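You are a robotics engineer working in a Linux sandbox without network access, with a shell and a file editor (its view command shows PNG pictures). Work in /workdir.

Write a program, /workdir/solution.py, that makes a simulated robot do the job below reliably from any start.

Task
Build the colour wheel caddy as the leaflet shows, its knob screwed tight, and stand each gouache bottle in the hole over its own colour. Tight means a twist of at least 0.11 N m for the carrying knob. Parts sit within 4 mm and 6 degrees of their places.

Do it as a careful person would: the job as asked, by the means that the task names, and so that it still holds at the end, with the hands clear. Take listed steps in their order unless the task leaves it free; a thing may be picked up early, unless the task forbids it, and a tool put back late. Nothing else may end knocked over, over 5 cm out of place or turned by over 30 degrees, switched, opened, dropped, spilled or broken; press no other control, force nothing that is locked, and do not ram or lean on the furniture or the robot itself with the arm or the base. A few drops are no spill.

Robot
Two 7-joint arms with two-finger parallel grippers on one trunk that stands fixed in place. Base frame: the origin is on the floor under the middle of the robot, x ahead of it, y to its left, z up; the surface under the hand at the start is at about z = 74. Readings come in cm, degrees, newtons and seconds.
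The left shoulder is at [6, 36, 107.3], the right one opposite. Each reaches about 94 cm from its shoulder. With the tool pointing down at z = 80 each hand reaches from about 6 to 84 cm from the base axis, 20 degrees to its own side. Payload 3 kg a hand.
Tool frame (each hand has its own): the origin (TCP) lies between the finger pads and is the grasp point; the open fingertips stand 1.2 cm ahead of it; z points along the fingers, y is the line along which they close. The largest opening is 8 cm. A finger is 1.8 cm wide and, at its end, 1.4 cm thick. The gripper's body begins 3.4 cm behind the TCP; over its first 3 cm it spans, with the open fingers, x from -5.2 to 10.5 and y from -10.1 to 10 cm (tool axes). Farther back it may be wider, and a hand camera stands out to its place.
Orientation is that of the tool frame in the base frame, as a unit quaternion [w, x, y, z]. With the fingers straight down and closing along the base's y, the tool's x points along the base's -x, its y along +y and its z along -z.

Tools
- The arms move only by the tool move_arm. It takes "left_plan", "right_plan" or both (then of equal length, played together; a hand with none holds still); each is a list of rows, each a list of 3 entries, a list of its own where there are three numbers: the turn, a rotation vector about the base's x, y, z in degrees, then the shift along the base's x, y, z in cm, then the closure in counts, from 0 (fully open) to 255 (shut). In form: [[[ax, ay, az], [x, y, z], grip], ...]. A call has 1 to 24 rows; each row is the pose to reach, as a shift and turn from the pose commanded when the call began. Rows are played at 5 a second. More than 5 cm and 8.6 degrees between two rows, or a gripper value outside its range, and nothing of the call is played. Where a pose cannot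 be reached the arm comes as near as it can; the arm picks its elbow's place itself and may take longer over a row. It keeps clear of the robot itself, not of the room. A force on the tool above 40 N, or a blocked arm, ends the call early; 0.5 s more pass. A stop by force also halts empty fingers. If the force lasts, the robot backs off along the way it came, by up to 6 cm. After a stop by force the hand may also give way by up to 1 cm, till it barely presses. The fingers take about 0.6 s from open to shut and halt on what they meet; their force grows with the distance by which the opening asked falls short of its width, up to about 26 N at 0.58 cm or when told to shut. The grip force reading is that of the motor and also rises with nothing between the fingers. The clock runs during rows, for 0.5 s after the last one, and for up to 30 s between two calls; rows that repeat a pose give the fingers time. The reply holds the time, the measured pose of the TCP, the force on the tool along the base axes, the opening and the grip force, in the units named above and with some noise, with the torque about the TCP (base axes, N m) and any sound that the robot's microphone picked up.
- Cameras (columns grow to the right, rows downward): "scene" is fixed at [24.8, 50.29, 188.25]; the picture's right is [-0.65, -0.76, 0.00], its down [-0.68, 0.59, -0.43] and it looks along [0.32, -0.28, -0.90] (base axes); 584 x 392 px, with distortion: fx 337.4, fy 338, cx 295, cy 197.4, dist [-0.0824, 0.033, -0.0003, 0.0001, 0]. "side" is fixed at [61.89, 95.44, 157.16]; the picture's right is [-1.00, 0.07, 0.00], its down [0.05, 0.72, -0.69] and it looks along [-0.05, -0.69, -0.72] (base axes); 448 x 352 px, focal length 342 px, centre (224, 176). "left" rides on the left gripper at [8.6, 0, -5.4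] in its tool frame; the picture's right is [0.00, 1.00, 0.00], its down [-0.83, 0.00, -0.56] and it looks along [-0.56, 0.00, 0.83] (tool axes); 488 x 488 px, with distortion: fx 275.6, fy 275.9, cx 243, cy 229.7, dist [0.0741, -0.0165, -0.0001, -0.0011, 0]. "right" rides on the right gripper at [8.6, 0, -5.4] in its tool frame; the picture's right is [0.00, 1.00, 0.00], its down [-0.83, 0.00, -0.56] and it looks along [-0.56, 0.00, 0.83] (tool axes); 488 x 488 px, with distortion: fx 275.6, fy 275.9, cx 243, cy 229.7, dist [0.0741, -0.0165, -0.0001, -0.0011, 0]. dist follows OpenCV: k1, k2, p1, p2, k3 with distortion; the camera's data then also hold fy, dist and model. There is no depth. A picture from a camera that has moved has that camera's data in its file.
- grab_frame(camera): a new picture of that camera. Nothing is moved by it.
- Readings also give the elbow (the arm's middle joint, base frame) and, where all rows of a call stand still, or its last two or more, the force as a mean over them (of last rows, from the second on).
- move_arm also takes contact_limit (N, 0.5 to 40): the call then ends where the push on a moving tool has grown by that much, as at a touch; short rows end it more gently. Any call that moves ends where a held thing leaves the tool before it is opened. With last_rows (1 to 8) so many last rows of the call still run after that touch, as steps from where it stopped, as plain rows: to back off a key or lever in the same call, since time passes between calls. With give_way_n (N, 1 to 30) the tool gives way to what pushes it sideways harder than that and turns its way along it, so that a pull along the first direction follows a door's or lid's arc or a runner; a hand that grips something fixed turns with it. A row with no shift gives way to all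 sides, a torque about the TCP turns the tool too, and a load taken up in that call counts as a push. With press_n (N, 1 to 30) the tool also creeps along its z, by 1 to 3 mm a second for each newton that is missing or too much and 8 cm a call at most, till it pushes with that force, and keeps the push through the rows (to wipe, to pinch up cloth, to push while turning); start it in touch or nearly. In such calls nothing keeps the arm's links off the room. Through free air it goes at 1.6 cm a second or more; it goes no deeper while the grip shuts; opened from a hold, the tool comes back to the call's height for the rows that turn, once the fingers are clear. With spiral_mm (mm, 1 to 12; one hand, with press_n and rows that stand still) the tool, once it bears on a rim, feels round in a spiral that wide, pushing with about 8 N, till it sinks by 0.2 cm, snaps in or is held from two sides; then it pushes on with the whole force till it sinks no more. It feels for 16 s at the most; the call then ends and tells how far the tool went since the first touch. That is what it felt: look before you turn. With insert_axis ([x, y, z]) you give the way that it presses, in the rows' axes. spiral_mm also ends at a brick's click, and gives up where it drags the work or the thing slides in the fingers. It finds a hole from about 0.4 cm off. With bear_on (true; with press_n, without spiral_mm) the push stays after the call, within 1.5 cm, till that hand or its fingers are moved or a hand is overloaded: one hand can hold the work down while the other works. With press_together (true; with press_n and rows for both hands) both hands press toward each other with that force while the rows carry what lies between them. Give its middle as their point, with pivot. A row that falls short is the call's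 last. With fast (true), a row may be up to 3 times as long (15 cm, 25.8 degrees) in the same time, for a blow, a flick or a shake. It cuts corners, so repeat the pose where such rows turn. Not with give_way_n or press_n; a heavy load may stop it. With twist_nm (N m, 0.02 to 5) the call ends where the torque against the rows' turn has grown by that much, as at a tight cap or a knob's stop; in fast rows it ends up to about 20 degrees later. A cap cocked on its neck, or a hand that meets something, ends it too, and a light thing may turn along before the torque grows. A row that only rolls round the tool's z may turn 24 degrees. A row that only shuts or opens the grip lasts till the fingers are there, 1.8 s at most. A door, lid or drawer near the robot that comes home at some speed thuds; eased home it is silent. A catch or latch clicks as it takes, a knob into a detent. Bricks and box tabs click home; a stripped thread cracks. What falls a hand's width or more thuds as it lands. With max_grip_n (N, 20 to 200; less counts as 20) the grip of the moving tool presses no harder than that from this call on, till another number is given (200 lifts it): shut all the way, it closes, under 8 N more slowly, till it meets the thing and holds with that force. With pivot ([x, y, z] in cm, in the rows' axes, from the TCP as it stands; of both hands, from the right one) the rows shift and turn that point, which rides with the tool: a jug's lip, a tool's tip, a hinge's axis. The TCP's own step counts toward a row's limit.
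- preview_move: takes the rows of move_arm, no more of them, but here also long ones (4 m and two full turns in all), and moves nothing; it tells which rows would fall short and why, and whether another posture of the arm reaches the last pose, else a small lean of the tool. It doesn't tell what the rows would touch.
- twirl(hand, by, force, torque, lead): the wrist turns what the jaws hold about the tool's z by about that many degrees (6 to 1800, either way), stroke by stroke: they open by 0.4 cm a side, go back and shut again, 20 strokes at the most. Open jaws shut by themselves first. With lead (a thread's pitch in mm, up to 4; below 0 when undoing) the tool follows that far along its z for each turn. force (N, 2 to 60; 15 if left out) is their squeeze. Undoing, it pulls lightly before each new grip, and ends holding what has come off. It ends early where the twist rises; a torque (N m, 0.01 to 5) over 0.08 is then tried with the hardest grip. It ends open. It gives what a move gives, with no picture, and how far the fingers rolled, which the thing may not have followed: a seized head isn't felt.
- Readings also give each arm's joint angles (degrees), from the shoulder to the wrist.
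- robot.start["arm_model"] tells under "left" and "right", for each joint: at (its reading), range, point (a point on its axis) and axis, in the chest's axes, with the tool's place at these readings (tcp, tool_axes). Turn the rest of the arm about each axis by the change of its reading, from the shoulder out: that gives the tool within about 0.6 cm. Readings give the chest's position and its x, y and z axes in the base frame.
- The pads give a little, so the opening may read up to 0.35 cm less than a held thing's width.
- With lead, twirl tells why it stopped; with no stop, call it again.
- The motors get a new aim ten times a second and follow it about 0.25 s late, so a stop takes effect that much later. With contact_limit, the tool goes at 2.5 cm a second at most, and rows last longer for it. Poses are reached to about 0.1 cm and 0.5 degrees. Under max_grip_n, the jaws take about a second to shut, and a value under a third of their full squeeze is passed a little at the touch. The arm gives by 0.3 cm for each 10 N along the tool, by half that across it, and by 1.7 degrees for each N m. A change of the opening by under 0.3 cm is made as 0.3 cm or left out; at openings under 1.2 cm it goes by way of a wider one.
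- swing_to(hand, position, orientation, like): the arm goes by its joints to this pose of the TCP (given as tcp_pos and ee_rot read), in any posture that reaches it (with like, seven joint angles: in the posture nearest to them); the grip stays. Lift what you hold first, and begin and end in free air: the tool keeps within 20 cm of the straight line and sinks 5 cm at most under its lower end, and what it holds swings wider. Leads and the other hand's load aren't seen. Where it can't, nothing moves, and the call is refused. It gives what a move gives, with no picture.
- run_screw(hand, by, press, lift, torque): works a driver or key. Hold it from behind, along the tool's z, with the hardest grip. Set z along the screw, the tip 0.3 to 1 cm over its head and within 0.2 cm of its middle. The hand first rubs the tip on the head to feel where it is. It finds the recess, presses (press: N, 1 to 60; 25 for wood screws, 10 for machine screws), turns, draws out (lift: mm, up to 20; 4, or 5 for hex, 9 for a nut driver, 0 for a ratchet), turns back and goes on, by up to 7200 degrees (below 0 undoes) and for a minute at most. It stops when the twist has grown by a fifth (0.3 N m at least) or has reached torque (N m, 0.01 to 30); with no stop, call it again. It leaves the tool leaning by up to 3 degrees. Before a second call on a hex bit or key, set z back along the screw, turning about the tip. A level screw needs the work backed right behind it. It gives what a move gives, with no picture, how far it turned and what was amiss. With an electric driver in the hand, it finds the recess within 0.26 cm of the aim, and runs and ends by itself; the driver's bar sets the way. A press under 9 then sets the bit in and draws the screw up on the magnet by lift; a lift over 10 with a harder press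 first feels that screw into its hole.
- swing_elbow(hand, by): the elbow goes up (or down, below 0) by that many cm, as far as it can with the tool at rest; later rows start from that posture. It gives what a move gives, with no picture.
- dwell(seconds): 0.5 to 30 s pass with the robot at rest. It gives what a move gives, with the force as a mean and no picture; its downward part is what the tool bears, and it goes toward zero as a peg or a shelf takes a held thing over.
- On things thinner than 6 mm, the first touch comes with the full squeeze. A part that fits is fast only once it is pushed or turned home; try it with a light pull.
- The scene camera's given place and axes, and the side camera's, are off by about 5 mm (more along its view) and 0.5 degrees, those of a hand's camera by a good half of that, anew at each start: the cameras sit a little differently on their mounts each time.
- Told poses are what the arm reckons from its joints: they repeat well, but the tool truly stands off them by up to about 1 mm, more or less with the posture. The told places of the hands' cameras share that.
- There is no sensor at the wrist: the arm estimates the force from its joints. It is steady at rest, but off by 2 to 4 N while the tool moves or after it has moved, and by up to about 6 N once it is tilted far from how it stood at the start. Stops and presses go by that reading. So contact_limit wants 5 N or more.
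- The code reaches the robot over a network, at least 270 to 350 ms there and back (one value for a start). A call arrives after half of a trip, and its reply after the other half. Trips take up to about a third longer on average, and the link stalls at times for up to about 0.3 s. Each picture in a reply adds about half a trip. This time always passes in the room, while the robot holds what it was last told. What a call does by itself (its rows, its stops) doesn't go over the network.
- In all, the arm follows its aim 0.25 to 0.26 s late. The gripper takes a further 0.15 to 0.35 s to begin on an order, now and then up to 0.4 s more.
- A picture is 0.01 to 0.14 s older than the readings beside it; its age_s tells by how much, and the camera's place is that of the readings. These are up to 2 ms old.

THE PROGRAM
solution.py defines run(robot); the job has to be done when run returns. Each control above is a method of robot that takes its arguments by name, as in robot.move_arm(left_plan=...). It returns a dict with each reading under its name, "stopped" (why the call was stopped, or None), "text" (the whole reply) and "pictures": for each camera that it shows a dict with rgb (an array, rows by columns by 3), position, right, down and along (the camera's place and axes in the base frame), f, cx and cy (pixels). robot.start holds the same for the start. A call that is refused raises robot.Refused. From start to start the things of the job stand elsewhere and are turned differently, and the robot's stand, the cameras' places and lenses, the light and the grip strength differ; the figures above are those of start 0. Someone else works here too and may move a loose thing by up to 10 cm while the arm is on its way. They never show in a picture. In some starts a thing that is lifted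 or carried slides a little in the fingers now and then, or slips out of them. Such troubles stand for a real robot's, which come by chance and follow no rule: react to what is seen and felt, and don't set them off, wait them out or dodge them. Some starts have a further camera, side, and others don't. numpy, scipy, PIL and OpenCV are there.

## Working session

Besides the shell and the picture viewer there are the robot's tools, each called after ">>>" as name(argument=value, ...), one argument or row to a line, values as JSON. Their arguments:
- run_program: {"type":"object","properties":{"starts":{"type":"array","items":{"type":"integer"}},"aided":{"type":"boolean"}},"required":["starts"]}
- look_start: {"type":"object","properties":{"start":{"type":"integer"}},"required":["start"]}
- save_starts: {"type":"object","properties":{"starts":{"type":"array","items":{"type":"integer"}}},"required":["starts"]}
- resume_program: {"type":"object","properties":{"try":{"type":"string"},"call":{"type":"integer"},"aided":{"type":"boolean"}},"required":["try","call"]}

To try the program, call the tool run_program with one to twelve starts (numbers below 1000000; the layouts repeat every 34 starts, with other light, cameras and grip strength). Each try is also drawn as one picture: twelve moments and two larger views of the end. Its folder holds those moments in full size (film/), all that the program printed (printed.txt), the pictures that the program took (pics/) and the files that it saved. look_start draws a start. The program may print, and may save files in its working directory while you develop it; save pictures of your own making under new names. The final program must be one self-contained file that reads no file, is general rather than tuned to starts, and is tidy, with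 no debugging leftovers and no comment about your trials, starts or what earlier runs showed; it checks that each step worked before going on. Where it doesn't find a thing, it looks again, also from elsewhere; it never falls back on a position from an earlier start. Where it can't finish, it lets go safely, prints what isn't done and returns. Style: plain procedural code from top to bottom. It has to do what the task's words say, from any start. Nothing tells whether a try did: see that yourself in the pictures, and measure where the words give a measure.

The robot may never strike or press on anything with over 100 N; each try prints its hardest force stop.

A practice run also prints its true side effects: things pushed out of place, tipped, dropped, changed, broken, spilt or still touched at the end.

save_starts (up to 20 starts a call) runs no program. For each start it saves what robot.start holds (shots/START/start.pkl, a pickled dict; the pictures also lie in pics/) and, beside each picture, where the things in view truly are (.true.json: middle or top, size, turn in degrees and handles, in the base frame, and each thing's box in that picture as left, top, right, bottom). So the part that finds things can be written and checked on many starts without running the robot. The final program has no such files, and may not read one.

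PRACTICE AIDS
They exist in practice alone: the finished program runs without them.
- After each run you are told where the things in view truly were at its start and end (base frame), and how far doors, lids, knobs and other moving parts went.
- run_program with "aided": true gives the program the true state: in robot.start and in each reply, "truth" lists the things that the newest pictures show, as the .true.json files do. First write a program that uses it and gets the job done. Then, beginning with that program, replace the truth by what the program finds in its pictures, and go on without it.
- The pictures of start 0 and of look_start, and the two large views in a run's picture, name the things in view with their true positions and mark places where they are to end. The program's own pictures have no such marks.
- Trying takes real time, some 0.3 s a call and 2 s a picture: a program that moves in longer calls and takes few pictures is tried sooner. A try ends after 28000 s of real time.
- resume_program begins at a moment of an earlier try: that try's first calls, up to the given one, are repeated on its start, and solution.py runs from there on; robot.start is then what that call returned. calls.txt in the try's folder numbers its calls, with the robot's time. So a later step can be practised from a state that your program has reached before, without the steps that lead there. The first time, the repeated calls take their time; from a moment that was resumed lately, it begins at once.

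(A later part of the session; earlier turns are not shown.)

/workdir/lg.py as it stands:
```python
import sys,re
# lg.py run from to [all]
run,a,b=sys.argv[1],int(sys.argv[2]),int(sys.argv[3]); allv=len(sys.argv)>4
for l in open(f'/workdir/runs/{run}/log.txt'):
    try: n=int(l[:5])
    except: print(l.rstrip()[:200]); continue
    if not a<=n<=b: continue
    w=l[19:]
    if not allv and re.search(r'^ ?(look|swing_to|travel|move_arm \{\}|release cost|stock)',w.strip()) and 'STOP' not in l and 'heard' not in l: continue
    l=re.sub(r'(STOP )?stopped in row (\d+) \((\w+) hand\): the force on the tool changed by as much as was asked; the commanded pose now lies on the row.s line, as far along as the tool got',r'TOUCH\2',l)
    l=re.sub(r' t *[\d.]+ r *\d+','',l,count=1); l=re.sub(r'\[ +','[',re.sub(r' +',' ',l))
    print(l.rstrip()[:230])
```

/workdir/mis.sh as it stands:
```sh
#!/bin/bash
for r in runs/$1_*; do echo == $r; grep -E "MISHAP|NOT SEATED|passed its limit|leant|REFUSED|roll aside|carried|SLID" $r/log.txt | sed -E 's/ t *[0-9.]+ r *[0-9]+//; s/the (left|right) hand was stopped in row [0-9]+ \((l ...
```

>>> run_program(
  starts=[216,217,218,219,220,221,222,223,224,225,226,227],
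  aided=true,
)

```text
start 216: the program ran to its end; ended at 1470 s after 752 calls; force stops 0; side effects: none; picture: runs/041_start216/film.png
truly, at the start (base frame, cm): colour wheel base middle [70.6, 14.7, 80.0], turned -175.0 degrees; spacer pillar middle [54.5, 51.7, 77.6], turned 54.0 degrees; spacer pillar middle [39.9, 32.4, 77.6], turned 103.0 degrees; spacer pillar middle [39.9, 40.2, 77.6], turned 80.0 degrees; spacer pillar middle [47.7, 12.8, 77.6], turned 137.0 degrees; guide plate middle [67.6, 40.7, 76.5], turned 89.0 degrees; red gouache bottle middle [74.7, -27.2, 79.6], turned 38.0 degrees; orange gouache bottle middle [75.1, -3.5, 80.2], turned 128.0 degrees; yellow gouache bottle middle [74.7, -21.0, 80.2], turned 164.0 degrees; green gouache bottle middle [65.8, -18.6, 80.2], turned -117.0 degrees; teal gouache bottle middle [81.8, -16.2, 80.2], turned 175.0 degrees; blue gouache bottle middle [62.6, -3.7, 80.2], turned -144.0 degrees; purple gouache bottle middle [62.0, -32.0, 76.4], turned -177.0 degrees; pink gouache bottle middle [88.5, -17.7, 79.6], turned -28.0 degrees; carrying knob middle [55.1, -10.4, 77.0], turned 56.0 degrees; caddy project board middle [65.6, 12.8, 75.8], turned -89.0 degrees
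truly, at the end (base frame, cm): colour wheel base middle [68.1, 14.6, 80.0], turned -173.0 degrees; spacer pillar middle [65.6, 16.5, 79.4], turned -174.0 degrees; spacer pillar middle [70.6, 12.6, 79.4], turned 40.0 degrees; spacer pillar middle [70.1, 17.1, 79.4], turned 92.0 degrees; spacer pillar middle [66.1, 12.0, 79.4], turned 74.0 degrees; guide plate middle [68.1, 14.5, 82.4], turned 7.0 degrees; red gouache bottle middle [68.9, 8.2, 81.4], turned 61.0 degrees; orange gouache bottle middle [73.1, 10.6, 81.4], turned -106.0 degrees; yellow gouache bottle middle [74.5, 15.3, 81.4], turned -159.0 degrees; green gouache bottle middle [72.1, 19.6, 81.4], turned 111.0 degrees; teal gouache bottle middle [67.3, 21.0, 81.4], turned 147.0 degrees; blue gouache bottle middle [63.0, 18.5, 81.4], turned 14.0 degrees; purple gouache bottle middle [61.7, 13.8, 81.4], turned -99.0 degrees; pink gouache bottle middle [64.2, 9.5, 81.4], turned -26.0 degrees; carrying knob middle [68.1, 14.6, 86.5], turned 178.0 degrees
The caddy is built and filled.
built 14 calls 752 real 2074

start 217: the program ran to its end; ended at 1693 s after 731 calls; force stops 0; side effects: none; picture: runs/041_start217/film.png
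truly, at the start (base frame, cm): colour wheel base middle [62.7, -6.1, 78.5], turned -77.0 degrees; spacer pillar middle [53.6, 37.0, 76.0], turned 83.0 degrees; spacer pillar middle [48.3, 19.7, 76.0], turned 140.0 degrees; spacer pillar middle [44.2, 11.4, 76.0], turned -167.0 degrees; spacer pillar middle [43.7, -21.2, 76.0], turned 115.0 degrees; guide plate middle [68.7, 26.5, 74.9], turned -119.0 degrees; red gouache bottle middle [64.9, -38.8, 78.7], turned -98.0 degrees; orange gouache bottle middle [78.3, -21.4, 78.7], turned 165.0 degrees; yellow gouache bottle middle [58.1, -27.1, 78.7], turned -97.0 degrees; green gouache bottle middle [71.9, -39.3, 78.7], turned -160.0 degrees; teal gouache bottle middle [85.5, -39.0, 74.8], turned 85.0 degrees; blue gouache bottle middle [63.6, -23.4, 78.7], turned -21.0 degrees; purple gouache bottle middle [78.4, -45.1, 78.7], turned 117.0 degrees; pink gouache bottle middle [62.3, -46.7, 78.7], turned 69.0 degrees; carrying knob middle [52.6, -42.5, 75.4], turned -93.0 degrees; painted t-shirt middle [66.5, -62.3, 76.4], its own corners (two of the hem, then the upper outer ends) [[66.5, -54.3, 73.4], [66.9, -61.6, 73.4], [56.4, -66.6, 73.4], [74.5, -57.2, 73.4]], the middle of its top edge [63.8, -70.5, 73.8], 20% lying open
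truly, at the end (base frame, cm): colour wheel base middle [62.8, -6.1, 78.5], turned -75.0 degrees; spacer pillar middle [65.7, -7.7, 77.9], turned 33.0 degrees; spacer pillar middle [59.9, -4.5, 77.9], turned -55.0 degrees; spacer pillar middle [61.2, -8.9, 77.9], turned 123.0 degrees; spacer pillar middle [64.5, -3.2, 77.9], turned 165.0 degrees; guide plate middle [62.9, -6.1, 80.9], turned -165.0 degrees; red gouache bottle middle [69.2, -4.3, 79.9], turned -59.0 degrees; orange gouache bottle middle [82.7, -15.4, 74.8], turned 176.0 degrees; yellow gouache bottle middle [61.1, 0.3, 79.9], turned -112.0 degrees; green gouache bottle middle [57.1, -2.8, 79.9], turned -144.0 degrees; teal gouache bottle middle [85.5, -39.0, 74.8], turned 85.0 degrees; blue gouache bottle middle [63.6, -23.4, 78.7], turned -21.0 degrees; purple gouache bottle middle [78.5, -45.1, 78.7], turned 117.0 degrees; pink gouache bottle middle [62.3, -46.7, 78.7], turned 69.0 degrees; carrying knob middle [62.8, -6.1, 85.1], turned 125.0 degrees
Not done: orange, pink, purple, blue, teal
built 9 calls 731 real 2204

start 218: the program ran to its end; ended at 1228 s after 643 calls; force stops 0; side effects: none; picture: runs/041_start218/film.png
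truly, at the start (base frame, cm): colour wheel base middle [71.2, -6.8, 78.3], turned -91.0 degrees; spacer pillar middle [49.1, 25.9, 75.8], turned 148.0 degrees; spacer pillar middle [55.8, 18.6, 75.8], turned 27.0 degrees; spacer pillar middle [65.2, 29.4, 76.4], turned -114.0 degrees; spacer pillar middle [49.4, 0.4, 75.8], turned 101.0 degrees; guide plate middle [79.8, 21.9, 74.8], turned 0.0 degrees; red gouache bottle middle [67.6, -37.2, 78.5], turned -15.0 degrees; orange gouache bottle middle [85.4, -28.3, 78.5], turned -72.0 degrees; yellow gouache bottle middle [72.9, -37.7, 78.5], turned 8.0 degrees; green gouache bottle middle [72.4, -43.8, 78.5], turned 76.0 degrees; teal gouache bottle middle [67.9, -24.9, 78.5], turned -91.0 degrees; blue gouache bottle middle [88.7, -22.7, 78.5], turned -136.0 degrees; purple gouache bottle middle [69.2, -30.8, 78.5], turned 165.0 degrees; pink gouache bottle middle [88.1, -39.5, 78.5], turned -77.0 degrees; carrying knob middle [52.6, -24.1, 74.7], turned 76.0 degrees; caddy project board middle [73.1, -6.9, 74.0], turned -91.0 degrees
truly, at the end (base frame, cm): colour wheel base middle [71.3, -6.7, 78.3], turned -92.0 degrees; spacer pillar middle [69.1, -4.4, 77.7], turned -49.0 degrees; spacer pillar middle [73.7, -4.5, 77.7], turned -49.0 degrees; spacer pillar middle [73.6, -9.1, 77.7], turned -40.0 degrees; spacer pillar middle [68.9, -9.0, 77.7], turned 10.0 degrees; guide plate middle [71.3, -6.8, 80.7], turned -1.0 degrees; red gouache bottle middle [77.8, -6.9, 79.7], turned 72.0 degrees; orange gouache bottle middle [76.0, -2.2, 79.7], turned -29.0 degrees; yellow gouache bottle middle [71.4, -0.2, 79.7], turned 142.0 degrees; green gouache bottle middle [66.8, -2.1, 79.7], turned -105.0 degrees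; teal gouache bottle middle [64.8, -6.6, 79.7], turned -63.0 degrees; blue gouache bottle middle [66.5, -11.2, 79.7], turned -123.0 degrees; purple gouache bottle middle [71.2, -13.3, 79.7], turned -165.0 degrees; pink gouache bottle middle [75.8, -11.5, 79.7], turned 41.0 degrees; carrying knob middle [71.3, -6.7, 84.8], turned -1.0 degrees
The caddy is built and filled.
built 14 calls 643 real 1743

start 219: the program ran to its end; ended at 1305 s after 687 calls; force stops 0; side effects: none; picture: runs/041_start219/film.png
truly, at the start (base frame, cm): colour wheel base middle [65.5, -4.4, 78.4], turned -81.0 degrees; spacer pillar middle [46.9, 32.4, 73.9], turned 91.0 degrees; spacer pillar middle [41.6, 16.9, 75.9], turned 170.0 degrees; spacer pillar middle [58.2, 23.8, 76.4], turned -152.0 degrees; spacer pillar middle [50.1, 14.5, 75.9], turned 175.0 degrees; guide plate middle [69.5, 25.4, 74.8], turned -86.0 degrees; red gouache bottle middle [71.8, -22.1, 78.6], turned -31.0 degrees; orange gouache bottle middle [85.0, -6.9, 78.6], turned -17.0 degrees; yellow gouache bottle middle [79.9, -33.1, 78.6], turned -179.0 degrees; green gouache bottle middle [68.1, -34.7, 78.6], turned -132.0 degrees; teal gouache bottle middle [80.3, -26.9, 78.6], turned -68.0 degrees; blue gouache bottle middle [81.1, 7.5, 78.6], turned -98.0 degrees; purple gouache bottle middle [87.3, -40.0, 78.0], turned 88.0 degrees; pink gouache bottle middle [75.2, -40.7, 78.0], turned 168.0 degrees; carrying knob middle [56.4, -26.1, 75.3], turned 90.0 degrees; caddy project board middle [68.6, -0.2, 74.0], turned -86.0 degrees
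truly, at the end (base frame, cm): colour wheel base middle [65.8, -4.1, 78.4], turned -82.0 degrees; spacer pillar middle [68.4, -6.1, 77.8], turned 70.0 degrees; spacer pillar middle [63.8, -6.8, 77.8], turned 136.0 degrees; spacer pillar middle [63.2, -2.2, 77.8], turned -156.0 degrees; spacer pillar middle [67.8, -1.5, 77.8], turned -116.0 degrees; guide plate middle [65.8, -4.2, 80.7], turned -82.0 degrees; red gouache bottle middle [72.3, -3.2, 79.8], turned -39.0 degrees; orange gouache bottle middle [69.7, 1.1, 79.8], turned 57.0 degrees; yellow gouache bottle middle [64.9, 2.3, 79.8], turned -172.0 degrees; green gouache bottle middle [60.5, -0.2, 79.8], turned 55.0 degrees; teal gouache bottle middle [59.3, -5.1, 79.8], turned -29.0 degrees; blue gouache bottle middle [61.9, -9.4, 79.8], turned -31.0 degrees; purple gouache bottle middle [66.7, -10.6, 79.8], turned -165.0 degrees; pink gouache bottle middle [71.0, -8.1, 79.8], turned -93.0 degrees; carrying knob middle [65.8, -4.1, 84.9], turned -119.0 degrees
The caddy is built and filled.
built 14 calls 687 real 1865

start 220: the program ran to its end; ended at 1318 s after 696 calls; force stops 0; side effects: none; picture: runs/041_start220/film.png
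truly, at the start (base frame, cm): colour wheel base middle [77.1, -2.7, 78.2], turned -174.0 degrees; spacer pillar middle [62.6, 42.4, 75.8], turned -173.0 degrees; spacer pillar middle [64.2, 21.6, 76.4], turned 72.0 degrees; spacer pillar middle [56.5, 28.1, 75.8], turned 129.0 degrees; spacer pillar middle [57.1, 13.4, 76.4], turned 85.0 degrees; guide plate middle [77.6, 27.8, 74.8], turned -100.0 degrees; red gouache bottle middle [85.9, -24.5, 78.4], turned -156.0 degrees; orange gouache bottle middle [69.8, -19.4, 78.4], turned -63.0 degrees; yellow gouache bottle middle [80.2, -39.7, 77.9], turned 110.0 degrees; green gouache bottle middle [85.1, -29.8, 78.4], turned 65.0 degrees; teal gouache bottle middle [75.6, -25.7, 78.4], turned -119.0 degrees; blue gouache bottle middle [76.2, -19.6, 78.4], turned 24.0 degrees; purple gouache bottle middle [68.6, -32.6, 78.4], turned 83.0 degrees; pink gouache bottle middle [69.6, -26.6, 78.4], turned 134.0 degrees; carrying knob middle [56.9, -26.9, 75.3], turned -105.0 degrees; caddy project board middle [71.9, 1.3, 74.0], turned -92.0 degrees
truly, at the end (base frame, cm): colour wheel base middle [77.1, -2.6, 78.2], turned 178.0 degrees; spacer pillar middle [75.0, -0.3, 77.7], turned 140.0 degrees; spacer pillar middle [79.2, -5.0, 77.7], turned 149.0 degrees; spacer pillar middle [74.8, -4.8, 77.7], turned 7.0 degrees; spacer pillar middle [79.4, -0.5, 77.7], turned -2.0 degrees; guide plate middle [77.1, -2.7, 80.5], turned 177.0 degrees; red gouache bottle middle [76.8, -9.0, 79.6], turned -159.0 degrees; orange gouache bottle middle [81.4, -7.3, 79.6], turned -12.0 degrees; yellow gouache bottle middle [83.5, -2.9, 79.6], turned 122.0 degrees; green gouache bottle middle [81.8, 1.6, 79.6], turned 108.0 degrees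; teal gouache bottle middle [77.4, 3.7, 79.6], turned -46.0 degrees; blue gouache bottle middle [72.8, 2.1, 79.6], turned 36.0 degrees; purple gouache bottle middle [70.8, -2.3, 79.6], turned 94.0 degrees; pink gouache bottle middle [72.4, -6.9, 79.6], turned -153.0 degrees; carrying knob middle [77.1, -2.6, 84.6], turned 100.0 degrees
The caddy is built and filled.
built 14 calls 696 real 1825

start 221: the program ran to its end; ended at 1884 s after 947 calls; force stops 0; side effects: none; picture: runs/041_start221/film.png
truly, at the start (base frame, cm): colour wheel base middle [67.4, 0.3, 79.9], turned -92.0 degrees; spacer pillar middle [55.3, 35.4, 77.9], turned 178.0 degrees; spacer pillar middle [63.2, 31.5, 77.9], turned -172.0 degrees; spacer pillar middle [49.1, 21.5, 77.3], turned -71.0 degrees; spacer pillar middle [54.8, 15.5, 77.9], turned -138.0 degrees; guide plate middle [76.5, 26.0, 76.3], turned 178.0 degrees; red gouache bottle middle [91.6, -26.7, 76.2], turned -92.0 degrees; orange gouache bottle middle [74.3, -20.6, 80.0], turned -158.0 degrees; yellow gouache bottle middle [63.5, -25.1, 80.0], turned -92.0 degrees; green gouache bottle middle [78.2, -45.5, 76.6], turned -180.0 degrees; teal gouache bottle middle [65.5, -32.3, 80.0], turned -92.0 degrees; blue gouache bottle middle [83.9, -8.4, 80.0], turned 122.0 degrees; purple gouache bottle middle [76.1, -27.8, 80.0], turned 124.0 degrees; pink gouache bottle middle [91.3, -34.5, 76.2], turned -93.0 degrees; carrying knob middle [57.2, -25.8, 76.8], turned -36.0 degrees; painted t-shirt middle [72.3, -54.0, 77.8], its own corners (two of the hem, then the upper outer ends) [[72.2, -46.1, 74.8], [72.7, -53.3, 74.8], [62.2, -58.4, 74.7], [80.3, -49.1, 74.7]], the middle of its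 top edge [69.6, -62.3, 75.1], 20% lying open
truly, at the end (base frame, cm): colour wheel base middle [67.7, 0.3, 79.9], turned -84.0 degrees; spacer pillar middle [65.2, 2.4, 79.3], turned -41.0 degrees; spacer pillar middle [69.8, 2.9, 79.3], turned -121.0 degrees; spacer pillar middle [70.3, -1.7, 79.3], turned -135.0 degrees; spacer pillar middle [65.7, -2.3, 79.2], turned 160.0 degrees; guide plate middle [67.8, 0.4, 82.2], turned -174.0 degrees; red gouache bottle middle [74.2, 1.0, 81.3], turned -38.0 degrees; orange gouache bottle middle [71.8, 5.4, 81.3], turned -37.0 degrees; yellow gouache bottle middle [67.0, 6.9, 81.3], turned 27.0 degrees; green gouache bottle middle [62.6, 4.5, 81.3], turned -30.0 degrees; teal gouache bottle middle [61.2, -0.3, 81.3], turned 92.0 degrees; blue gouache bottle middle [63.6, -4.8, 81.3], turned 138.0 degrees; purple gouache bottle middle [68.4, -6.2, 81.3], turned 160.0 degrees; pink gouache bottle middle [72.9, -3.8, 81.3], turned 45.0 degrees; carrying knob middle [67.7, 0.3, 86.4], turned 144.0 degrees
The caddy is built and filled.
built 14 calls 947 real 2536

start 222: the program ran to its end; ended at 98 s after 58 calls; force stops 0; side effects: none; picture: runs/041_start222/film.png
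truly, at the start (base frame, cm): colour wheel base middle [73.7, 9.8, 79.3], turned 70.0 degrees; spacer pillar middle [44.4, 34.3, 76.9], turned 41.0 degrees; spacer pillar middle [52.4, 32.5, 76.9], turned -15.0 degrees; spacer pillar middle [48.1, 22.2, 76.9], turned -105.0 degrees; spacer pillar middle [54.2, 0.9, 77.4], turned -137.0 degrees; guide plate middle [69.8, 34.2, 75.8], turned 90.0 degrees; red gouache bottle middle [74.0, -22.0, 79.5], turned -82.0 degrees; orange gouache bottle middle [80.1, -8.8, 79.5], turned 164.0 degrees; yellow gouache bottle middle [66.5, -41.9, 75.7], turned -2.0 degrees; green gouache bottle middle [91.3, -35.5, 75.7], turned 87.0 degrees; teal gouache bottle middle [64.8, -29.4, 79.5], turned -93.0 degrees; blue gouache bottle middle [65.3, -11.4, 79.5], turned 159.0 degrees; purple gouache bottle middle [80.5, -27.6, 79.5], turned 95.0 degrees; pink gouache bottle middle [74.9, -28.8, 79.5], turned -98.0 degrees; carrying knob middle [58.0, -21.5, 76.3], turned -66.0 degrees; caddy project board middle [69.6, 2.4, 75.1], turned -91.0 degrees
truly, at the end (base frame, cm): colour wheel base middle [73.7, 9.8, 79.3], turned 70.0 degrees; spacer pillar middle [44.4, 34.3, 76.9], turned 41.0 degrees; spacer pillar middle [52.4, 32.5, 76.9], turned -15.0 degrees; spacer pillar middle [48.1, 22.2, 76.9], turned -105.0 degrees; spacer pillar middle [54.2, 0.9, 77.4], turned -137.0 degrees; guide plate middle [69.8, 34.2, 75.8], turned 90.0 degrees; red gouache bottle middle [74.0, -22.0, 79.5], turned -82.0 degrees; orange gouache bottle middle [80.1, -8.8, 79.5], turned 164.0 degrees; yellow gouache bottle middle [66.5, -41.9, 75.7], turned -2.0 degrees; green gouache bottle middle [91.3, -35.5, 75.7], turned 87.0 degrees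; teal gouache bottle middle [64.8, -29.4, 79.5], turned -93.0 degrees; blue gouache bottle middle [65.3, -11.4, 79.5], turned 159.0 degrees; purple gouache bottle middle [80.5, -27.6, 79.5], turned 95.0 degrees; pink gouache bottle middle [74.9, -28.8, 79.5], turned -98.0 degrees; carrying knob middle [58.0, -21.5, 76.3], turned -66.0 degrees
Not done: pillar 1, pillar 2, pillar 3, pillar 4, plate, knob, green, yellow, orange, red, pink, purple, blue, teal, the knob's tightening
built 0 calls 58 real 92

start 223: the program ran to its end; ended at 1794 s after 900 calls; force stops 0; side effects: none; picture: runs/041_start223/film.png
truly, at the start (base frame, cm): colour wheel base middle [65.8, 22.5, 78.6], turned 92.0 degrees; spacer pillar middle [44.4, 45.1, 76.0], turned 55.0 degrees; spacer pillar middle [51.4, 33.8, 76.6], turned -26.0 degrees; spacer pillar middle [49.5, 42.6, 76.6], turned 119.0 degrees; spacer pillar middle [60.9, 1.0, 76.6], turned -24.0 degrees; guide plate middle [68.2, 51.5, 74.9], turned 20.0 degrees; red gouache bottle middle [92.5, -19.6, 74.8], turned 93.0 degrees; orange gouache bottle middle [80.8, 15.2, 78.8], turned -43.0 degrees; yellow gouache bottle middle [91.7, -10.9, 74.8], turned 92.0 degrees; green gouache bottle middle [79.8, -31.8, 75.3], turned -85.0 degrees; teal gouache bottle middle [69.0, -7.4, 78.8], turned 113.0 degrees; blue gouache bottle middle [79.5, 2.7, 78.8], turned 5.0 degrees; purple gouache bottle middle [78.6, -6.9, 78.8], turned -89.0 degrees; pink gouache bottle middle [65.3, -20.6, 78.8], turned -23.0 degrees; carrying knob middle [44.0, -7.5, 74.8], turned -16.0 degrees; caddy project board middle [67.5, 14.9, 74.1], turned -87.0 degrees
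truly, at the end (base frame, cm): colour wheel base middle [66.0, 22.5, 78.6], turned 91.0 degrees; spacer pillar middle [68.4, 20.1, 78.0], turned -44.0 degrees; spacer pillar middle [63.7, 20.0, 78.0], turned -135.0 degrees; spacer pillar middle [68.3, 24.9, 78.0], turned 131.0 degrees; spacer pillar middle [63.6, 24.8, 78.0], turned -17.0 degrees; guide plate middle [66.0, 22.5, 81.0], turned 2.0 degrees; red gouache bottle middle [59.3, 22.3, 80.1], turned 16.0 degrees; orange gouache bottle middle [61.4, 17.5, 80.1], turned 64.0 degrees; yellow gouache bottle middle [66.2, 15.7, 80.1], turned 160.0 degrees; green gouache bottle middle [70.9, 17.8, 80.1], turned -116.0 degrees; teal gouache bottle middle [72.8, 22.7, 80.1], turned -170.0 degrees; blue gouache bottle middle [70.7, 27.4, 80.1], turned -103.0 degrees; purple gouache bottle middle [65.8, 29.2, 80.1], turned -132.0 degrees; pink gouache bottle middle [61.1, 27.1, 80.1], turned -6.0 degrees; carrying knob middle [66.0, 22.5, 85.4], turned -76.0 degrees
The caddy is built and filled.
built 14 calls 900 real 2636

start 224: the program ran to its end; ended at 1853 s after 948 calls; force stops 1, the hardest at 430 N; side effects: none; picture: runs/041_start224/film.png
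truly, at the start (base frame, cm): colour wheel base middle [70.3, 18.3, 78.8], turned -84.0 degrees; spacer pillar middle [55.2, 55.5, 76.4], turned -106.0 degrees; spacer pillar middle [51.4, 45.6, 76.4], turned 69.0 degrees; spacer pillar middle [56.1, 37.4, 77.0], turned 96.0 degrees; spacer pillar middle [55.1, 5.0, 74.5], turned -79.0 degrees; guide plate middle [74.6, 54.6, 75.4], turned 42.0 degrees; red gouache bottle middle [79.3, -5.2, 79.0], turned -27.0 degrees; orange gouache bottle middle [84.9, 24.3, 79.0], turned 18.0 degrees; yellow gouache bottle middle [71.3, -13.5, 79.0], turned -111.0 degrees; green gouache bottle middle [89.8, -18.7, 78.5], turned -43.0 degrees; teal gouache bottle middle [69.5, 0.5, 79.0], turned -84.0 degrees; blue gouache bottle middle [81.0, 0.9, 79.0], turned -153.0 degrees; purple gouache bottle middle [80.4, -20.1, 78.5], turned -50.0 degrees; pink gouache bottle middle [88.7, -5.5, 79.0], turned -150.0 degrees; carrying knob middle [68.3, -6.0, 75.9], turned 164.0 degrees; caddy project board middle [72.2, 18.5, 74.7], turned -84.0 degrees
truly, at the end (base frame, cm): colour wheel base middle [71.6, 16.1, 78.8], turned -67.0 degrees; spacer pillar middle [70.4, 13.2, 78.3], turned 157.0 degrees; spacer pillar middle [72.8, 19.0, 78.3], turned 97.0 degrees; spacer pillar middle [68.7, 17.3, 78.3], turned -111.0 degrees; spacer pillar middle [74.5, 15.0, 78.3], turned -77.0 degrees; guide plate middle [71.6, 16.1, 81.1], turned 23.0 degrees; red gouache bottle middle [77.4, 18.5, 80.2], turned -149.0 degrees; orange gouache bottle middle [74.0, 22.0, 80.2], turned 69.0 degrees; yellow gouache bottle middle [69.2, 21.9, 80.2], turned -87.0 degrees; green gouache bottle middle [65.7, 18.4, 80.2], turned -31.0 degrees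; teal gouache bottle middle [65.8, 13.6, 80.2], turned -46.0 degrees; blue gouache bottle middle [69.2, 10.2, 80.2], turned -70.0 degrees; purple gouache bottle middle [74.0, 10.3, 80.2], turned 32.0 degrees; pink gouache bottle middle [77.5, 13.7, 80.2], turned 52.0 degrees; carrying knob middle [71.6, 16.1, 85.2], turned -117.0 degrees
The caddy is built and filled.
built 14 calls 948 real 2491

start 225: the program ran to its end; ended at 1586 s after 845 calls; force stops 0; side effects: none; picture: runs/041_start225/film.png
truly, at the start (base frame, cm): colour wheel base middle [64.9, 12.6, 79.2], turned -90.0 degrees; spacer pillar middle [46.1, 51.5, 76.7], turned -54.0 degrees; spacer pillar middle [57.7, 29.1, 77.3], turned 149.0 degrees; spacer pillar middle [48.4, 31.5, 76.7], turned -38.0 degrees; spacer pillar middle [48.7, 8.5, 76.7], turned -91.0 degrees; guide plate middle [69.1, 36.4, 75.6], turned -89.0 degrees; red gouache bottle middle [83.0, -12.5, 79.4], turned -169.0 degrees; orange gouache bottle middle [82.3, -1.6, 79.4], turned -81.0 degrees; yellow gouache bottle middle [74.9, -30.7, 78.8], turned 50.0 degrees; green gouache bottle middle [83.0, -33.8, 75.5], turned -177.0 degrees; teal gouache bottle middle [70.4, -13.6, 79.4], turned 176.0 degrees; blue gouache bottle middle [79.2, 11.4, 79.4], turned 38.0 degrees; purple gouache bottle middle [90.9, -26.0, 75.5], turned -91.0 degrees; pink gouache bottle middle [65.1, -21.7, 79.4], turned 172.0 degrees; carrying knob middle [56.3, -12.0, 76.1], turned 14.0 degrees; painted t-shirt middle [72.9, -43.4, 77.1], its own corners (two of the hem, then the upper outer ends) [[72.3, -35.5, 74.1], [73.3, -42.6, 74.1], [63.1, -48.4, 74.0], [80.5, -37.7, 74.0]], the middle of its top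 edge [70.8, -51.8, 74.4], 20% lying open
truly, at the end (base frame, cm): colour wheel base middle [64.9, 12.7, 79.2], turned -89.0 degrees; spacer pillar middle [67.3, 10.4, 78.6], turned -98.0 degrees; spacer pillar middle [67.2, 15.1, 78.6], turned 170.0 degrees; spacer pillar middle [62.5, 15.0, 78.6], turned 112.0 degrees; spacer pillar middle [62.5, 10.3, 78.6], turned -162.0 degrees; guide plate middle [64.9, 12.6, 81.7], turned -179.0 degrees; red gouache bottle middle [71.6, 12.7, 80.7], turned -96.0 degrees; orange gouache bottle middle [69.6, 17.4, 80.7], turned 130.0 degrees; yellow gouache bottle middle [64.8, 19.4, 80.7], turned 20.0 degrees; green gouache bottle middle [60.1, 17.3, 80.7], turned 6.0 degrees; teal gouache bottle middle [58.2, 12.6, 80.7], turned -154.0 degrees; blue gouache bottle middle [60.2, 7.9, 80.7], turned 10.0 degrees; purple gouache bottle middle [65.0, 6.0, 80.7], turned 135.0 degrees; pink gouache bottle middle [69.7, 8.0, 80.7], turned -113.0 degrees; carrying knob middle [64.9, 12.7, 85.9], turned -53.0 degrees
The caddy is built and filled.
built 14 calls 845 real 2238

start 226: the program ran to its end; ended at 1593 s after 819 calls; force stops 0; side effects: none; picture: runs/041_start226/film.png
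truly, at the start (base frame, cm): colour wheel base middle [67.2, 7.8, 78.8], turned -91.0 degrees; spacer pillar middle [58.5, 44.2, 76.8], turned 5.0 degrees; spacer pillar middle [60.5, 37.8, 76.8], turned -152.0 degrees; spacer pillar middle [53.4, 32.1, 76.8], turned -105.0 degrees; spacer pillar middle [47.4, 8.9, 76.3], turned 124.0 degrees; guide plate middle [76.8, 34.7, 75.2], turned -169.0 degrees; red gouache bottle middle [73.9, -21.5, 79.0], turned -32.0 degrees; orange gouache bottle middle [83.1, -8.7, 79.0], turned 146.0 degrees; yellow gouache bottle middle [63.8, -12.2, 79.0], turned 101.0 degrees; green gouache bottle middle [82.0, -31.1, 79.0], turned 60.0 degrees; teal gouache bottle middle [64.6, -24.4, 79.0], turned 24.0 degrees; blue gouache bottle middle [81.7, 9.5, 79.0], turned 76.0 degrees; purple gouache bottle middle [92.2, -22.1, 75.1], turned 88.0 degrees; pink gouache bottle middle [67.8, -38.1, 75.1], turned -4.0 degrees; carrying knob middle [54.1, -19.2, 75.7], turned 121.0 degrees; painted t-shirt middle [73.4, -46.3, 76.6], its own corners (two of the hem, then the upper outer ends) [[73.1, -38.3, 73.7], [73.8, -45.5, 73.7], [63.4, -50.9, 73.6], [81.2, -40.9, 73.6]], the middle of its top edge [70.9, -54.6, 74.0], 20% lying open
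truly, at the end (base frame, cm): colour wheel base middle [67.3, 7.8, 78.8], turned -90.0 degrees; spacer pillar middle [65.0, 10.2, 78.2], turned 130.0 degrees; spacer pillar middle [64.9, 5.5, 78.2], turned 93.0 degrees; spacer pillar middle [69.6, 10.1, 78.2], turned -78.0 degrees; spacer pillar middle [69.6, 5.5, 78.2], turned 118.0 degrees; guide plate middle [67.2, 7.8, 81.2], turned 180.0 degrees; red gouache bottle middle [73.8, 7.7, 80.2], turned 163.0 degrees; orange gouache bottle middle [72.0, 12.5, 80.2], turned 71.0 degrees; yellow gouache bottle middle [67.3, 14.4, 80.2], turned 89.0 degrees; green gouache bottle middle [62.6, 12.5, 80.2], turned 45.0 degrees; teal gouache bottle middle [60.6, 7.9, 80.2], turned 54.0 degrees; blue gouache bottle middle [62.5, 3.1, 80.2], turned -165.0 degrees; purple gouache bottle middle [67.2, 1.2, 80.2], turned 171.0 degrees; pink gouache bottle middle [71.8, 3.1, 80.2], turned -113.0 degrees; carrying knob middle [67.2, 7.8, 85.4], turned -112.0 degrees
The caddy is built and filled.
built 14 calls 819 real 2278

start 227: the program ran to its end; ended at 1358 s after 726 calls; force stops 0; side effects: none; picture: runs/041_start227/film.png
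truly, at the start (base frame, cm): colour wheel base middle [63.9, -2.3, 79.7], turned -5.0 degrees; spacer pillar middle [53.3, 43.3, 77.3], turned -116.0 degrees; spacer pillar middle [56.4, 27.7, 77.8], turned 175.0 degrees; spacer pillar middle [44.1, 23.3, 77.3], turned -121.0 degrees; spacer pillar middle [48.0, -1.7, 77.3], turned 80.0 degrees; guide plate middle [69.0, 33.1, 76.3], turned 1.0 degrees; red gouache bottle middle [66.5, -22.7, 79.9], turned 19.0 degrees; orange gouache bottle middle [80.4, -1.9, 79.9], turned 176.0 degrees; yellow gouache bottle middle [60.9, -32.2, 79.9], turned -65.0 degrees; green gouache bottle middle [87.0, -24.7, 76.2], turned -93.0 degrees; teal gouache bottle middle [70.2, -38.5, 79.3], turned 28.0 degrees; blue gouache bottle middle [63.9, 13.1, 79.9], turned 122.0 degrees; purple gouache bottle middle [80.0, -34.1, 79.9], turned 149.0 degrees; pink gouache bottle middle [74.7, -21.4, 79.9], turned 137.0 degrees; carrying knob middle [46.8, -21.5, 76.2], turned 171.0 degrees; painted t-shirt middle [70.9, -51.8, 77.9], its own corners (two of the hem, then the upper outer ends) [[70.5, -43.9, 74.8], [71.3, -51.1, 74.8], [61.1, -56.7, 74.8], [78.6, -46.3, 74.8]], the middle of its top edge [68.6, -60.1, 75.2], 20% lying open
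truly, at the end (base frame, cm): colour wheel base middle [63.9, -2.1, 79.7], turned -5.0 degrees; spacer pillar middle [61.8, 0.3, 79.1], turned -151.0 degrees; spacer pillar middle [65.9, -4.5, 79.1], turned 111.0 degrees; spacer pillar middle [61.4, -4.1, 79.1], turned -150.0 degrees; spacer pillar middle [66.3, 0.0, 79.1], turned 96.0 degrees; guide plate middle [63.9, -2.0, 82.0], turned -4.0 degrees; red gouache bottle middle [64.4, 4.3, 81.1], turned -2.0 degrees; orange gouache bottle middle [59.7, 2.8, 81.1], turned 141.0 degrees; yellow gouache bottle middle [57.6, -1.6, 81.1], turned -24.0 degrees; green gouache bottle middle [59.0, -6.2, 81.1], turned -80.0 degrees; teal gouache bottle middle [63.3, -8.4, 81.1], turned 68.0 degrees; blue gouache bottle middle [68.0, -6.9, 81.1], turned -108.0 degrees; purple gouache bottle middle [70.2, -2.5, 81.1], turned 179.0 degrees; pink gouache bottle middle [68.7, 2.1, 81.1], turned 162.0 degrees; carrying knob middle [63.9, -2.1, 86.1], turned -44.0 degrees
The caddy is built and filled.
built 14 calls 726 real 1904
```

```bash
cd /workdir && ./mis.sh 041 170 | grep -v SLID; python3 lg.py 041_start222 0 60 | cut -c1-220
```

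```text
== runs/041_start216
  94 carried [-3.04  0.   -0.  ] [-2.97 -0.01  0.02]
== runs/041_start217
 458 MISHAP the bottle has slipped out of the fingers
 514 MISHAP the bottle has slipped out of the fingers
 632 MISHAP there is no way to bring the bottle to its place
 646 MISHAP there is no way to bring the bottle to its place
 660 MISHAP there is no way to bring the bottle to its place
 674 MISHAP there is no way to bring the bottle to its place
 688 MISHAP there is no way to bring the bottle to its place
 702 MISHAP there is no way to bring the bottle to its place
 716 MISHAP there is no way to bring the bottle to its place
 730 MISHAP there is no way to bring the bottle to its place
== runs/041_start218
 184 REFUSED [  48.   60.   -0.   65.   -8.   13. -171.] [12. 51.  0. 68. 41. 79. 59.] [47.5, 60.3, -0.1, 64.4, -8.1, 13.6, -170.4]
 185 REFUSED [  48.   60.   -0.   65.   -8.   13. -171.] [ 30.  56.  -0.  66.  16.  46. -56.] [47.5, 60.3, -0.1, 64.4, -8.1, 13.6, -170.4]
 188 REFUSED [ 30.  56.  -0.  66.  16.  46. -56.] [12. 51.  0. 68. 41. 79. 59.] [30.8, 55.6, -1.7, 66.2, 18.3, 46.4, -56.6]
== runs/041_start219
== runs/041_start220
  87 carried [-6.02 -2.02  0.  ] [-6.   -2.04  0.  ]
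 561 MISHAP the bottle has slipped out of the fingers
 678 carried [5.79 2.23 0.  ] [5.7  2.26 0.06]
== runs/041_start221
 253 MISHAP the knob is not where it was
 444 MISHAP the bottle has slipped out of the fingers
 698 MISHAP the bottle has slipped out of the fingers
 893 MISHAP the held thing left the tool
 894 MISHAP the bottle has slipped out of the fingers
== runs/041_start222
  29 MISHAP the base could not be measured
  57 MISHAP the base could not be measured
== runs/041_start223
 689 REFUSED [  17.   59.    0.   63.  -15.   29. -154.] [44. 43.  0. 81. 21. 79. 36.] [16.2, 59.0, 1.6, 63.4, -17.2, 29.6, -152.8]
== runs/041_start224
 186 MISHAP the pillar does not go in
 250 move_arm {} r [70.5, 16.45, 89.21] F [-0.79, -0.04, 3.32] w 3.48 STOP stopped in row 2 (right hand): the force on the tool passed its limit at 430 N (the readings ar
 273 MISHAP the caddy is not where it was
 310 NOT SEATED pillar 3
 735 REFUSED [  30.   54.    0.   58.   -7.   49. -161.] [ 9. 52.  0. 55. 16. 86. 50.] [30.4, 53.4, -0.3, 59.1, -6.7, 48.5, -160.8]
 736 REFUSED [  30.   54.    0.   58.   -7.   49. -161.] [ 20.  53.   0.  57.   4.  67. -55.] [30.4, 53.4, -0.3, 59.1, -6.7, 48.5, -160.8]
== runs/041_start225
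 430 MISHAP the bottle has slipped out of the fingers
 529 MISHAP the bottle has slipped out of the fingers
== runs/041_start226
 400 MISHAP the bottle has slipped out of the fingers
 461 REFUSED [ 25.  44.  -0.  69. -46.  93. -56.] [23. 52.  0. 59. 55. 71. 78.] [25.3, 44.6, -0.8, 68.8, -45.4, 93.1, -56.7]
 463 REFUSED [24. 48.  0. 64.  5. 82. 11.] [23. 52.  0. 59. 55. 71. 78.] [22.6, 48.6, 2.0, 63.4, 3.4, 82.4, 11.2]
== runs/041_start227
 0 CHECKPOINT []
 29 MISHAP the base could not be measured at call 29
 29 CHECKPOINT []
 57 MISHAP the base could not be measured at call 57
```

```bash
cd /workdir && python3 lg.py 041_start224 100 275 | cut -c1-210 | grep -v -E "contact_limit|follow bottle|follow knob"; grep " 250 t" runs/041_start224/log.txt
```

```text
 101 hold pillar same 0.49 TRUE[spacer e[0.09 -0.15 0.17] tilt 0.1/1]
 101 hold pillar 0.03 [0. 0. 0.02] turn [0.21 0.33 -0.2 ] score 0.70/0.76 gain 0.16/0.06 TRUE[spacer e[0.09 -0.15 0.17] tilt 0.1/1]
 101 base [0.06 0.04 0.21] 0.14 score 0.88 258 TRUE[colour e[0.04 0.07 0.12] tilt 0.0/0]
 104 hold pillar same 0.40 TRUE[spacer e[0.01 -0.21 0.18] tilt 0.2/1]
 104 hold pillar 0.04 [-0.01 -0. 0.03] turn [0.23 -0.07 -0.22] score 0.75/0.76 gain 0.18/0.11 TRUE[spacer e[0.01 -0.21 0.18] tilt 0.2/1]
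 104 base [0.02 0.01 -0.01] 0.02 score 0.89 253 TRUE[colour e[0.06 0.09 0.11] tilt 0.0/0]
 108 feel [0. 0. 0.] at [0.04 -0.07 0.74] tool [0.07 0.04] [-1.2, 3.0, -0.2]
 112 feel [-0.02 0.02 0. ] at [-0.06 0. 0.71] tool [-0.01 -0.06] [0.5, 2.5, -0.4]
 116 feel [0.06 0.02 0. ] at [0.07 0.07 0.69] tool [-0.07 0.07] [0.0, 1.6, -0.2]
 120 feel [-0.02 0.08 0. ] at [0.01 0.13 0.71] tool [-0.13 0.02] [0.4, 3.9, -1.4]
 124 feel [-0.04 -0.08 0. ] at [0.02 -0.03 0.7 ] tool [0.03 0.02] [0.6, 1.8, -2.7]
 128 feel [0.12 -0.02 0. ] at [0.13 -0.03 0.71] tool [0.03 0.13] [0.6, 1.5, -2.0]
 132 feel [-0.08 0.08 0. ] at [-0.09 0.05 0.71] tool [-0.06 -0.09] [-0.7, 2.2, 0.4]
 136 feel [-0.06 -0.06 0. ] at [-0.06 -0.01 0.69] tool [0. -0.06] [0.3, 1.3, -1.3]
 140 feel [-0.14 -0.04 0. ] at [-0.11 -0.05 0.7 ] tool [0.04 -0.11] [-1.9, 2.1, -0.5]
 144 hold pillar same 0.44 TRUE[spacer e[-0.05 -0.24 0.14] tilt 0.4/0]
 144 hold pillar 0.06 [0.01 0.02 -0.02] turn [0.02 0.83 -0.02] score 0.80/0.76 gain 0.34/0.09 TRUE[spacer e[-0.05 -0.24 0.14] tilt 0.4/0]
 144 base [-0.03 -0.01 -0. ] -0.02 score 0.89 257 TRUE[colour e[0.04 0.08 0.11] tilt 0.0/0]
 147 hold pillar same 0.36 TRUE[spacer e[0.05 -0.17 0.14] tilt 0.3/1]
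 147 hold pillar 0.04 [-0.02 0.03 0. ] turn [-0.23 0.35 0.22] score 0.77/0.76 gain 0.35/0.06 TRUE[spacer e[0.05 -0.17 0.14] tilt 0.3/1]
 147 base [0.03 -0. 0. ] 0.02 score 0.89 253 TRUE[colour e[0.06 0.07 0.11] tilt 0.0/0]
 151 feel [0. 0. 0.] at [0.08 0.06 0.7 ] tool [-0.06 0.08] [0.5, 1.1, -0.7]
 155 feel [-0.04 -0.04 0. ] at [-0.09 -0. 0.67] tool [-0. -0.09] [-0.9, 1.8, 0.9]
 159 feel [0.04 -0.06 0. ] at [0.05 0.01 0.68] tool [-0.01 0.05] [1.1, 2.1, -0.7]
 163 feel [-0.02 -0.12 0. ] at [0. -0.06 0.7 ] tool [0.06 0. ] [-0.8, 2.8, 0.6]
 167 feel [-0.04 0.12 0. ] at [-0.07 0.14 0.68] tool [-0.14 -0.07] [-0.2, 2.5, -0.9]
 171 feel [0.12 -0.1 0. ] at [0.12 -0.1 0.68] tool [0.1 0.12] [0.1, 1.2, -0.4]
 175 feel [-0.1 -0.14 0. ] at [-0.11 -0.1 0.68] tool [0.1 -0.11] [-0.6, 2.8, -1.3]
 179 feel [0.06 0.18 0. ] at [0.05 0.18 0.69] tool [-0.18 0.05] [0.8, 1.2, -0.4]
 183 feel [0. -0.2 0. ] at [-0.03 -0.13 0.66] tool [0.13 -0.03] [0.3, 1.7, -1.3]
 186 MISHAP the pillar does not go in at call 186
 186 CHECKPOINT []
 190 hold pillar same 0.49 TRUE[spacer e[0.1 0.02 -0.19] tilt 90.1/91]
 190 hold pillar 0.09 [0. 0.02 -0.05] turn [-0.02 0.92 0.02] score 0.64/0.76 gain 0.28/-0.11 TRUE[spacer e[0.1 0.02 -0.19] tilt 90.1/91]
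 192 hold pillar same 0.52 TRUE[spacer e[0.08 0.03 -0.22] tilt 90.1/91]
 192 hold pillar 0.08 [-0. 0.02 -0.05] turn [-0.04 0.67 0.03] score 0.69/0.76 gain 0.32/-0.04 TRUE[spacer e[0.08 0.03 -0.22] tilt 90.1/91]
 195 touch down [-0.02 -0.01 0.01]
 199 follow pillar None [46.01 -0.01 74.36] moved [0.01 -0.01 0.02] tilt 89.9 score 0.68 TRUE[spacer e[0.01 -0.01 -0.14] tilt 89.9/90]
 215 base [-0.05 -0.09 -0.06] -0.08 score 0.93 882 TRUE[colour e[0.01 -0.02 0.05] tilt 0.0/0]
 215 follow pillar None [56.05 37.36 76.99] moved [-0.01 0.02 -0.03] tilt 0.0 score 0.71 TRUE[spacer e[-0.05 -0.04 -0.01] tilt 0.0/0]
 215 follow pillar None [45.95 -0.04 74.46] moved [-0.07 -0.03 0.13] tilt 91.3 score 0.65 TRUE[spacer e[-0.05 -0.04 -0.04] tilt 91.3/90]
 215 seated? pillar 1 [-0.34 0.95 -0.39] tilt 20.9 score 0.30 244 TRUE[spacer e[-0.26 0.69 -2.4 ] tilt 20.9/1]
 215 seated? pillar 2 [-0.58 -0.19 -0.17] tilt 7.9 score 0.35 252 TRUE[spacer e[-4.94 -0.93 -2.17] tilt 7.9/1]
 215 seated? pillar 3 [0.82 -0.46 -0.71] tilt 21.3 score 0.31 235 TRUE[spacer e[-3.05 -5.65 -2.72] tilt 21.3/1]
 215 seated? pillar 4 [-0.13 -0.77 -0.04] tilt 13.3 score 0.32 265 TRUE[spacer e[0.45 -5.47 -2.05] tilt 13.3/1]
 215 CHECKPOINT []
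 221 follow pillar None [45.97 -0.05 74.5 ] moved [0.02 -0.01 0.17] tilt 90.2 score 0.72 TRUE[spacer e[-0.03 -0.05 0. ] tilt 90.2/90]
 221 PLAN pillar None [45.97 -0.05 74.33] tilt 90 right ((4.6, -44, (0.9178125466090891), 2.0), (0)) cost 8.0 pillar 3 [68.33 15.81 75.68] 0.0
 225 follow pillar None [45.91 -0.07 74.3 ] moved [-0.06 -0.02 -0.03] tilt 89.2 score 0.58 TRUE[spacer e[-0.09 -0.07 -0.2 ] tilt 89.2/90]
 227 follow pillar None [45.89 -0.01 74.34] moved [-0.02 0.06 0.01] tilt 90.2 score 0.58 TRUE[spacer e[-0.11 -0.01 -0.16] tilt 90.2/90]
 229 at grip [-0.01 -0. 0.05] 0.59 TRUE[spacer e[-0.12 -0.01 -0.12] tilt 90.1/90] tcp err [-0. -0.01 0.05]
 234 hold pillar same 0.85 TRUE[spacer e[-0.1 -0.06 -0.22] tilt 90.0/90]
 238 hold pillar same 0.21 TRUE[spacer e[0.03 0.05 -0.07] tilt 0.3/1]
 238 hold pillar 0.06 [-0.03 -0.01 0.03] turn [0.08 -0.34 -0.08] score 0.77/0.64 gain 0.10/0.06 TRUE[spacer e[0.03 0.05 -0.07] tilt 0.3/1]
 238 base [-0.05 0.06 -0.11] -0.09 score 0.86 253 TRUE[colour e[-0.04 0.04 -0.05] tilt 0.0/0]
 241 hold pillar same 0.23 TRUE[spacer e[0.05 0.12 -0.12] tilt 0.4/0]
 241 hold pillar 0.06 [-0.02 -0.01 0.03] turn [0.08 -0.34 -0.08] score 0.78/0.64 gain 0.11/0.06 TRUE[spacer e[0.05 0.12 -0.12] tilt 0.4/0]
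 241 base [0.05 0.04 -0.02] 0.00 score 0.85 257 TRUE[colour e[0.01 0.09 -0.07] tilt 0.0/0]
 245 feel [0. 0. 0.] at [0.03 -0.01 0.63] tool [0.01 -0.03] [-1.9, -0.3, -1.1]
 249 feel [-0.06 0.02 0. ] at [-0.01 -0.01 0. ] tool [-0.02 0. ] [-1.6, -0.9, 1.6]
 250 move_arm {} r [70.5, 16.45, 89.21] F [-0.79, -0.04, 3.32] w 3.48 STOP stopped in row 2 (right hand): the force on the tool passed its limit at 430 N (the readings are from after the stop); the commanded po
 256 base [-0.13 -0.05 -0.02] 0.22 score 0.15 18 TRUE[colour e[-1.42 2.04 -0.09] tilt 0.0/0]
 256 seated? pillar 3 [0. 0. 0.] tilt 0.0 score 0.00 0 TRUE[spacer e[0.02 0.22 -2.13] tilt 0.0/0]
 256 CHECKPOINT ['pillar 3']
 256 PLAN pillar None [56.05 37.36 76.99] tilt 0 left ((4.5, 20, 0, 1.8), (0)) cost 1.6 pillar 4 [72.77 16.4 75.55] 0.0
 260 follow pillar None [56.1 37.36 77. ] moved [0.05 0. 0.01] tilt 0.0 score 0.82 TRUE[spacer e[-0. -0.04 0. ] tilt 0.0/0]
 260 follow pillar None [51.42 45.65 76.39] moved [0.03 0.08 -0.08] tilt 0.0 score 0.80 TRUE[spacer e[0.02 0.05 -0.01] tilt 0.0/0]
 262 follow pillar None [56.1 37.39 77.06] moved [0. 0.04 0.06] tilt 0.0 score 0.74 TRUE[spacer e[0. -0.01 0.06] tilt 0.0/0]
 264 at grip [0. 0. -0.03] 0.76 TRUE[spacer e[0. -0.01 0.04] tilt 0.0/0] tcp err [-0.02 -0.01 0.09]
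 269 hold pillar same 0.90 TRUE[spacer e[0.02 -0.03 0.11] tilt 0.3/0]
 273 hold pillar same 0.40 TRUE[spacer e[-0.01 -0.07 0.06] tilt 0.3/1]
 273 hold pillar 0.02 [-0.02 0.01 0.01] turn [-0.11 -0.05 -0.04] score 0.71/0.69 gain 0.07/0.05 TRUE[spacer e[-0.01 -0.07 0.06] tilt 0.3/1]
 273 base [0.1 -0.07 -0.01] -0.52 score 0.12 244 TRUE[colour e[-1.2 2.01 -0.08] tilt 0.0/0]
 273 MISHAP the caddy is not where it was at call 273
 273 CHECKPOINT ['pillar 3']
 250 t 496.6 r 632 move_arm {} r [70.5, 16.45, 89.21] F [-0.79, -0.04, 3.32] w 3.48 STOP stopped in row 2 (right hand): the force on the tool passed its limit at 430 N (the readings are from after the stop); the commanded pose is now the measured one {'heard': 'thud', 'stops so far': '1, the hardest at 430 N'}
```

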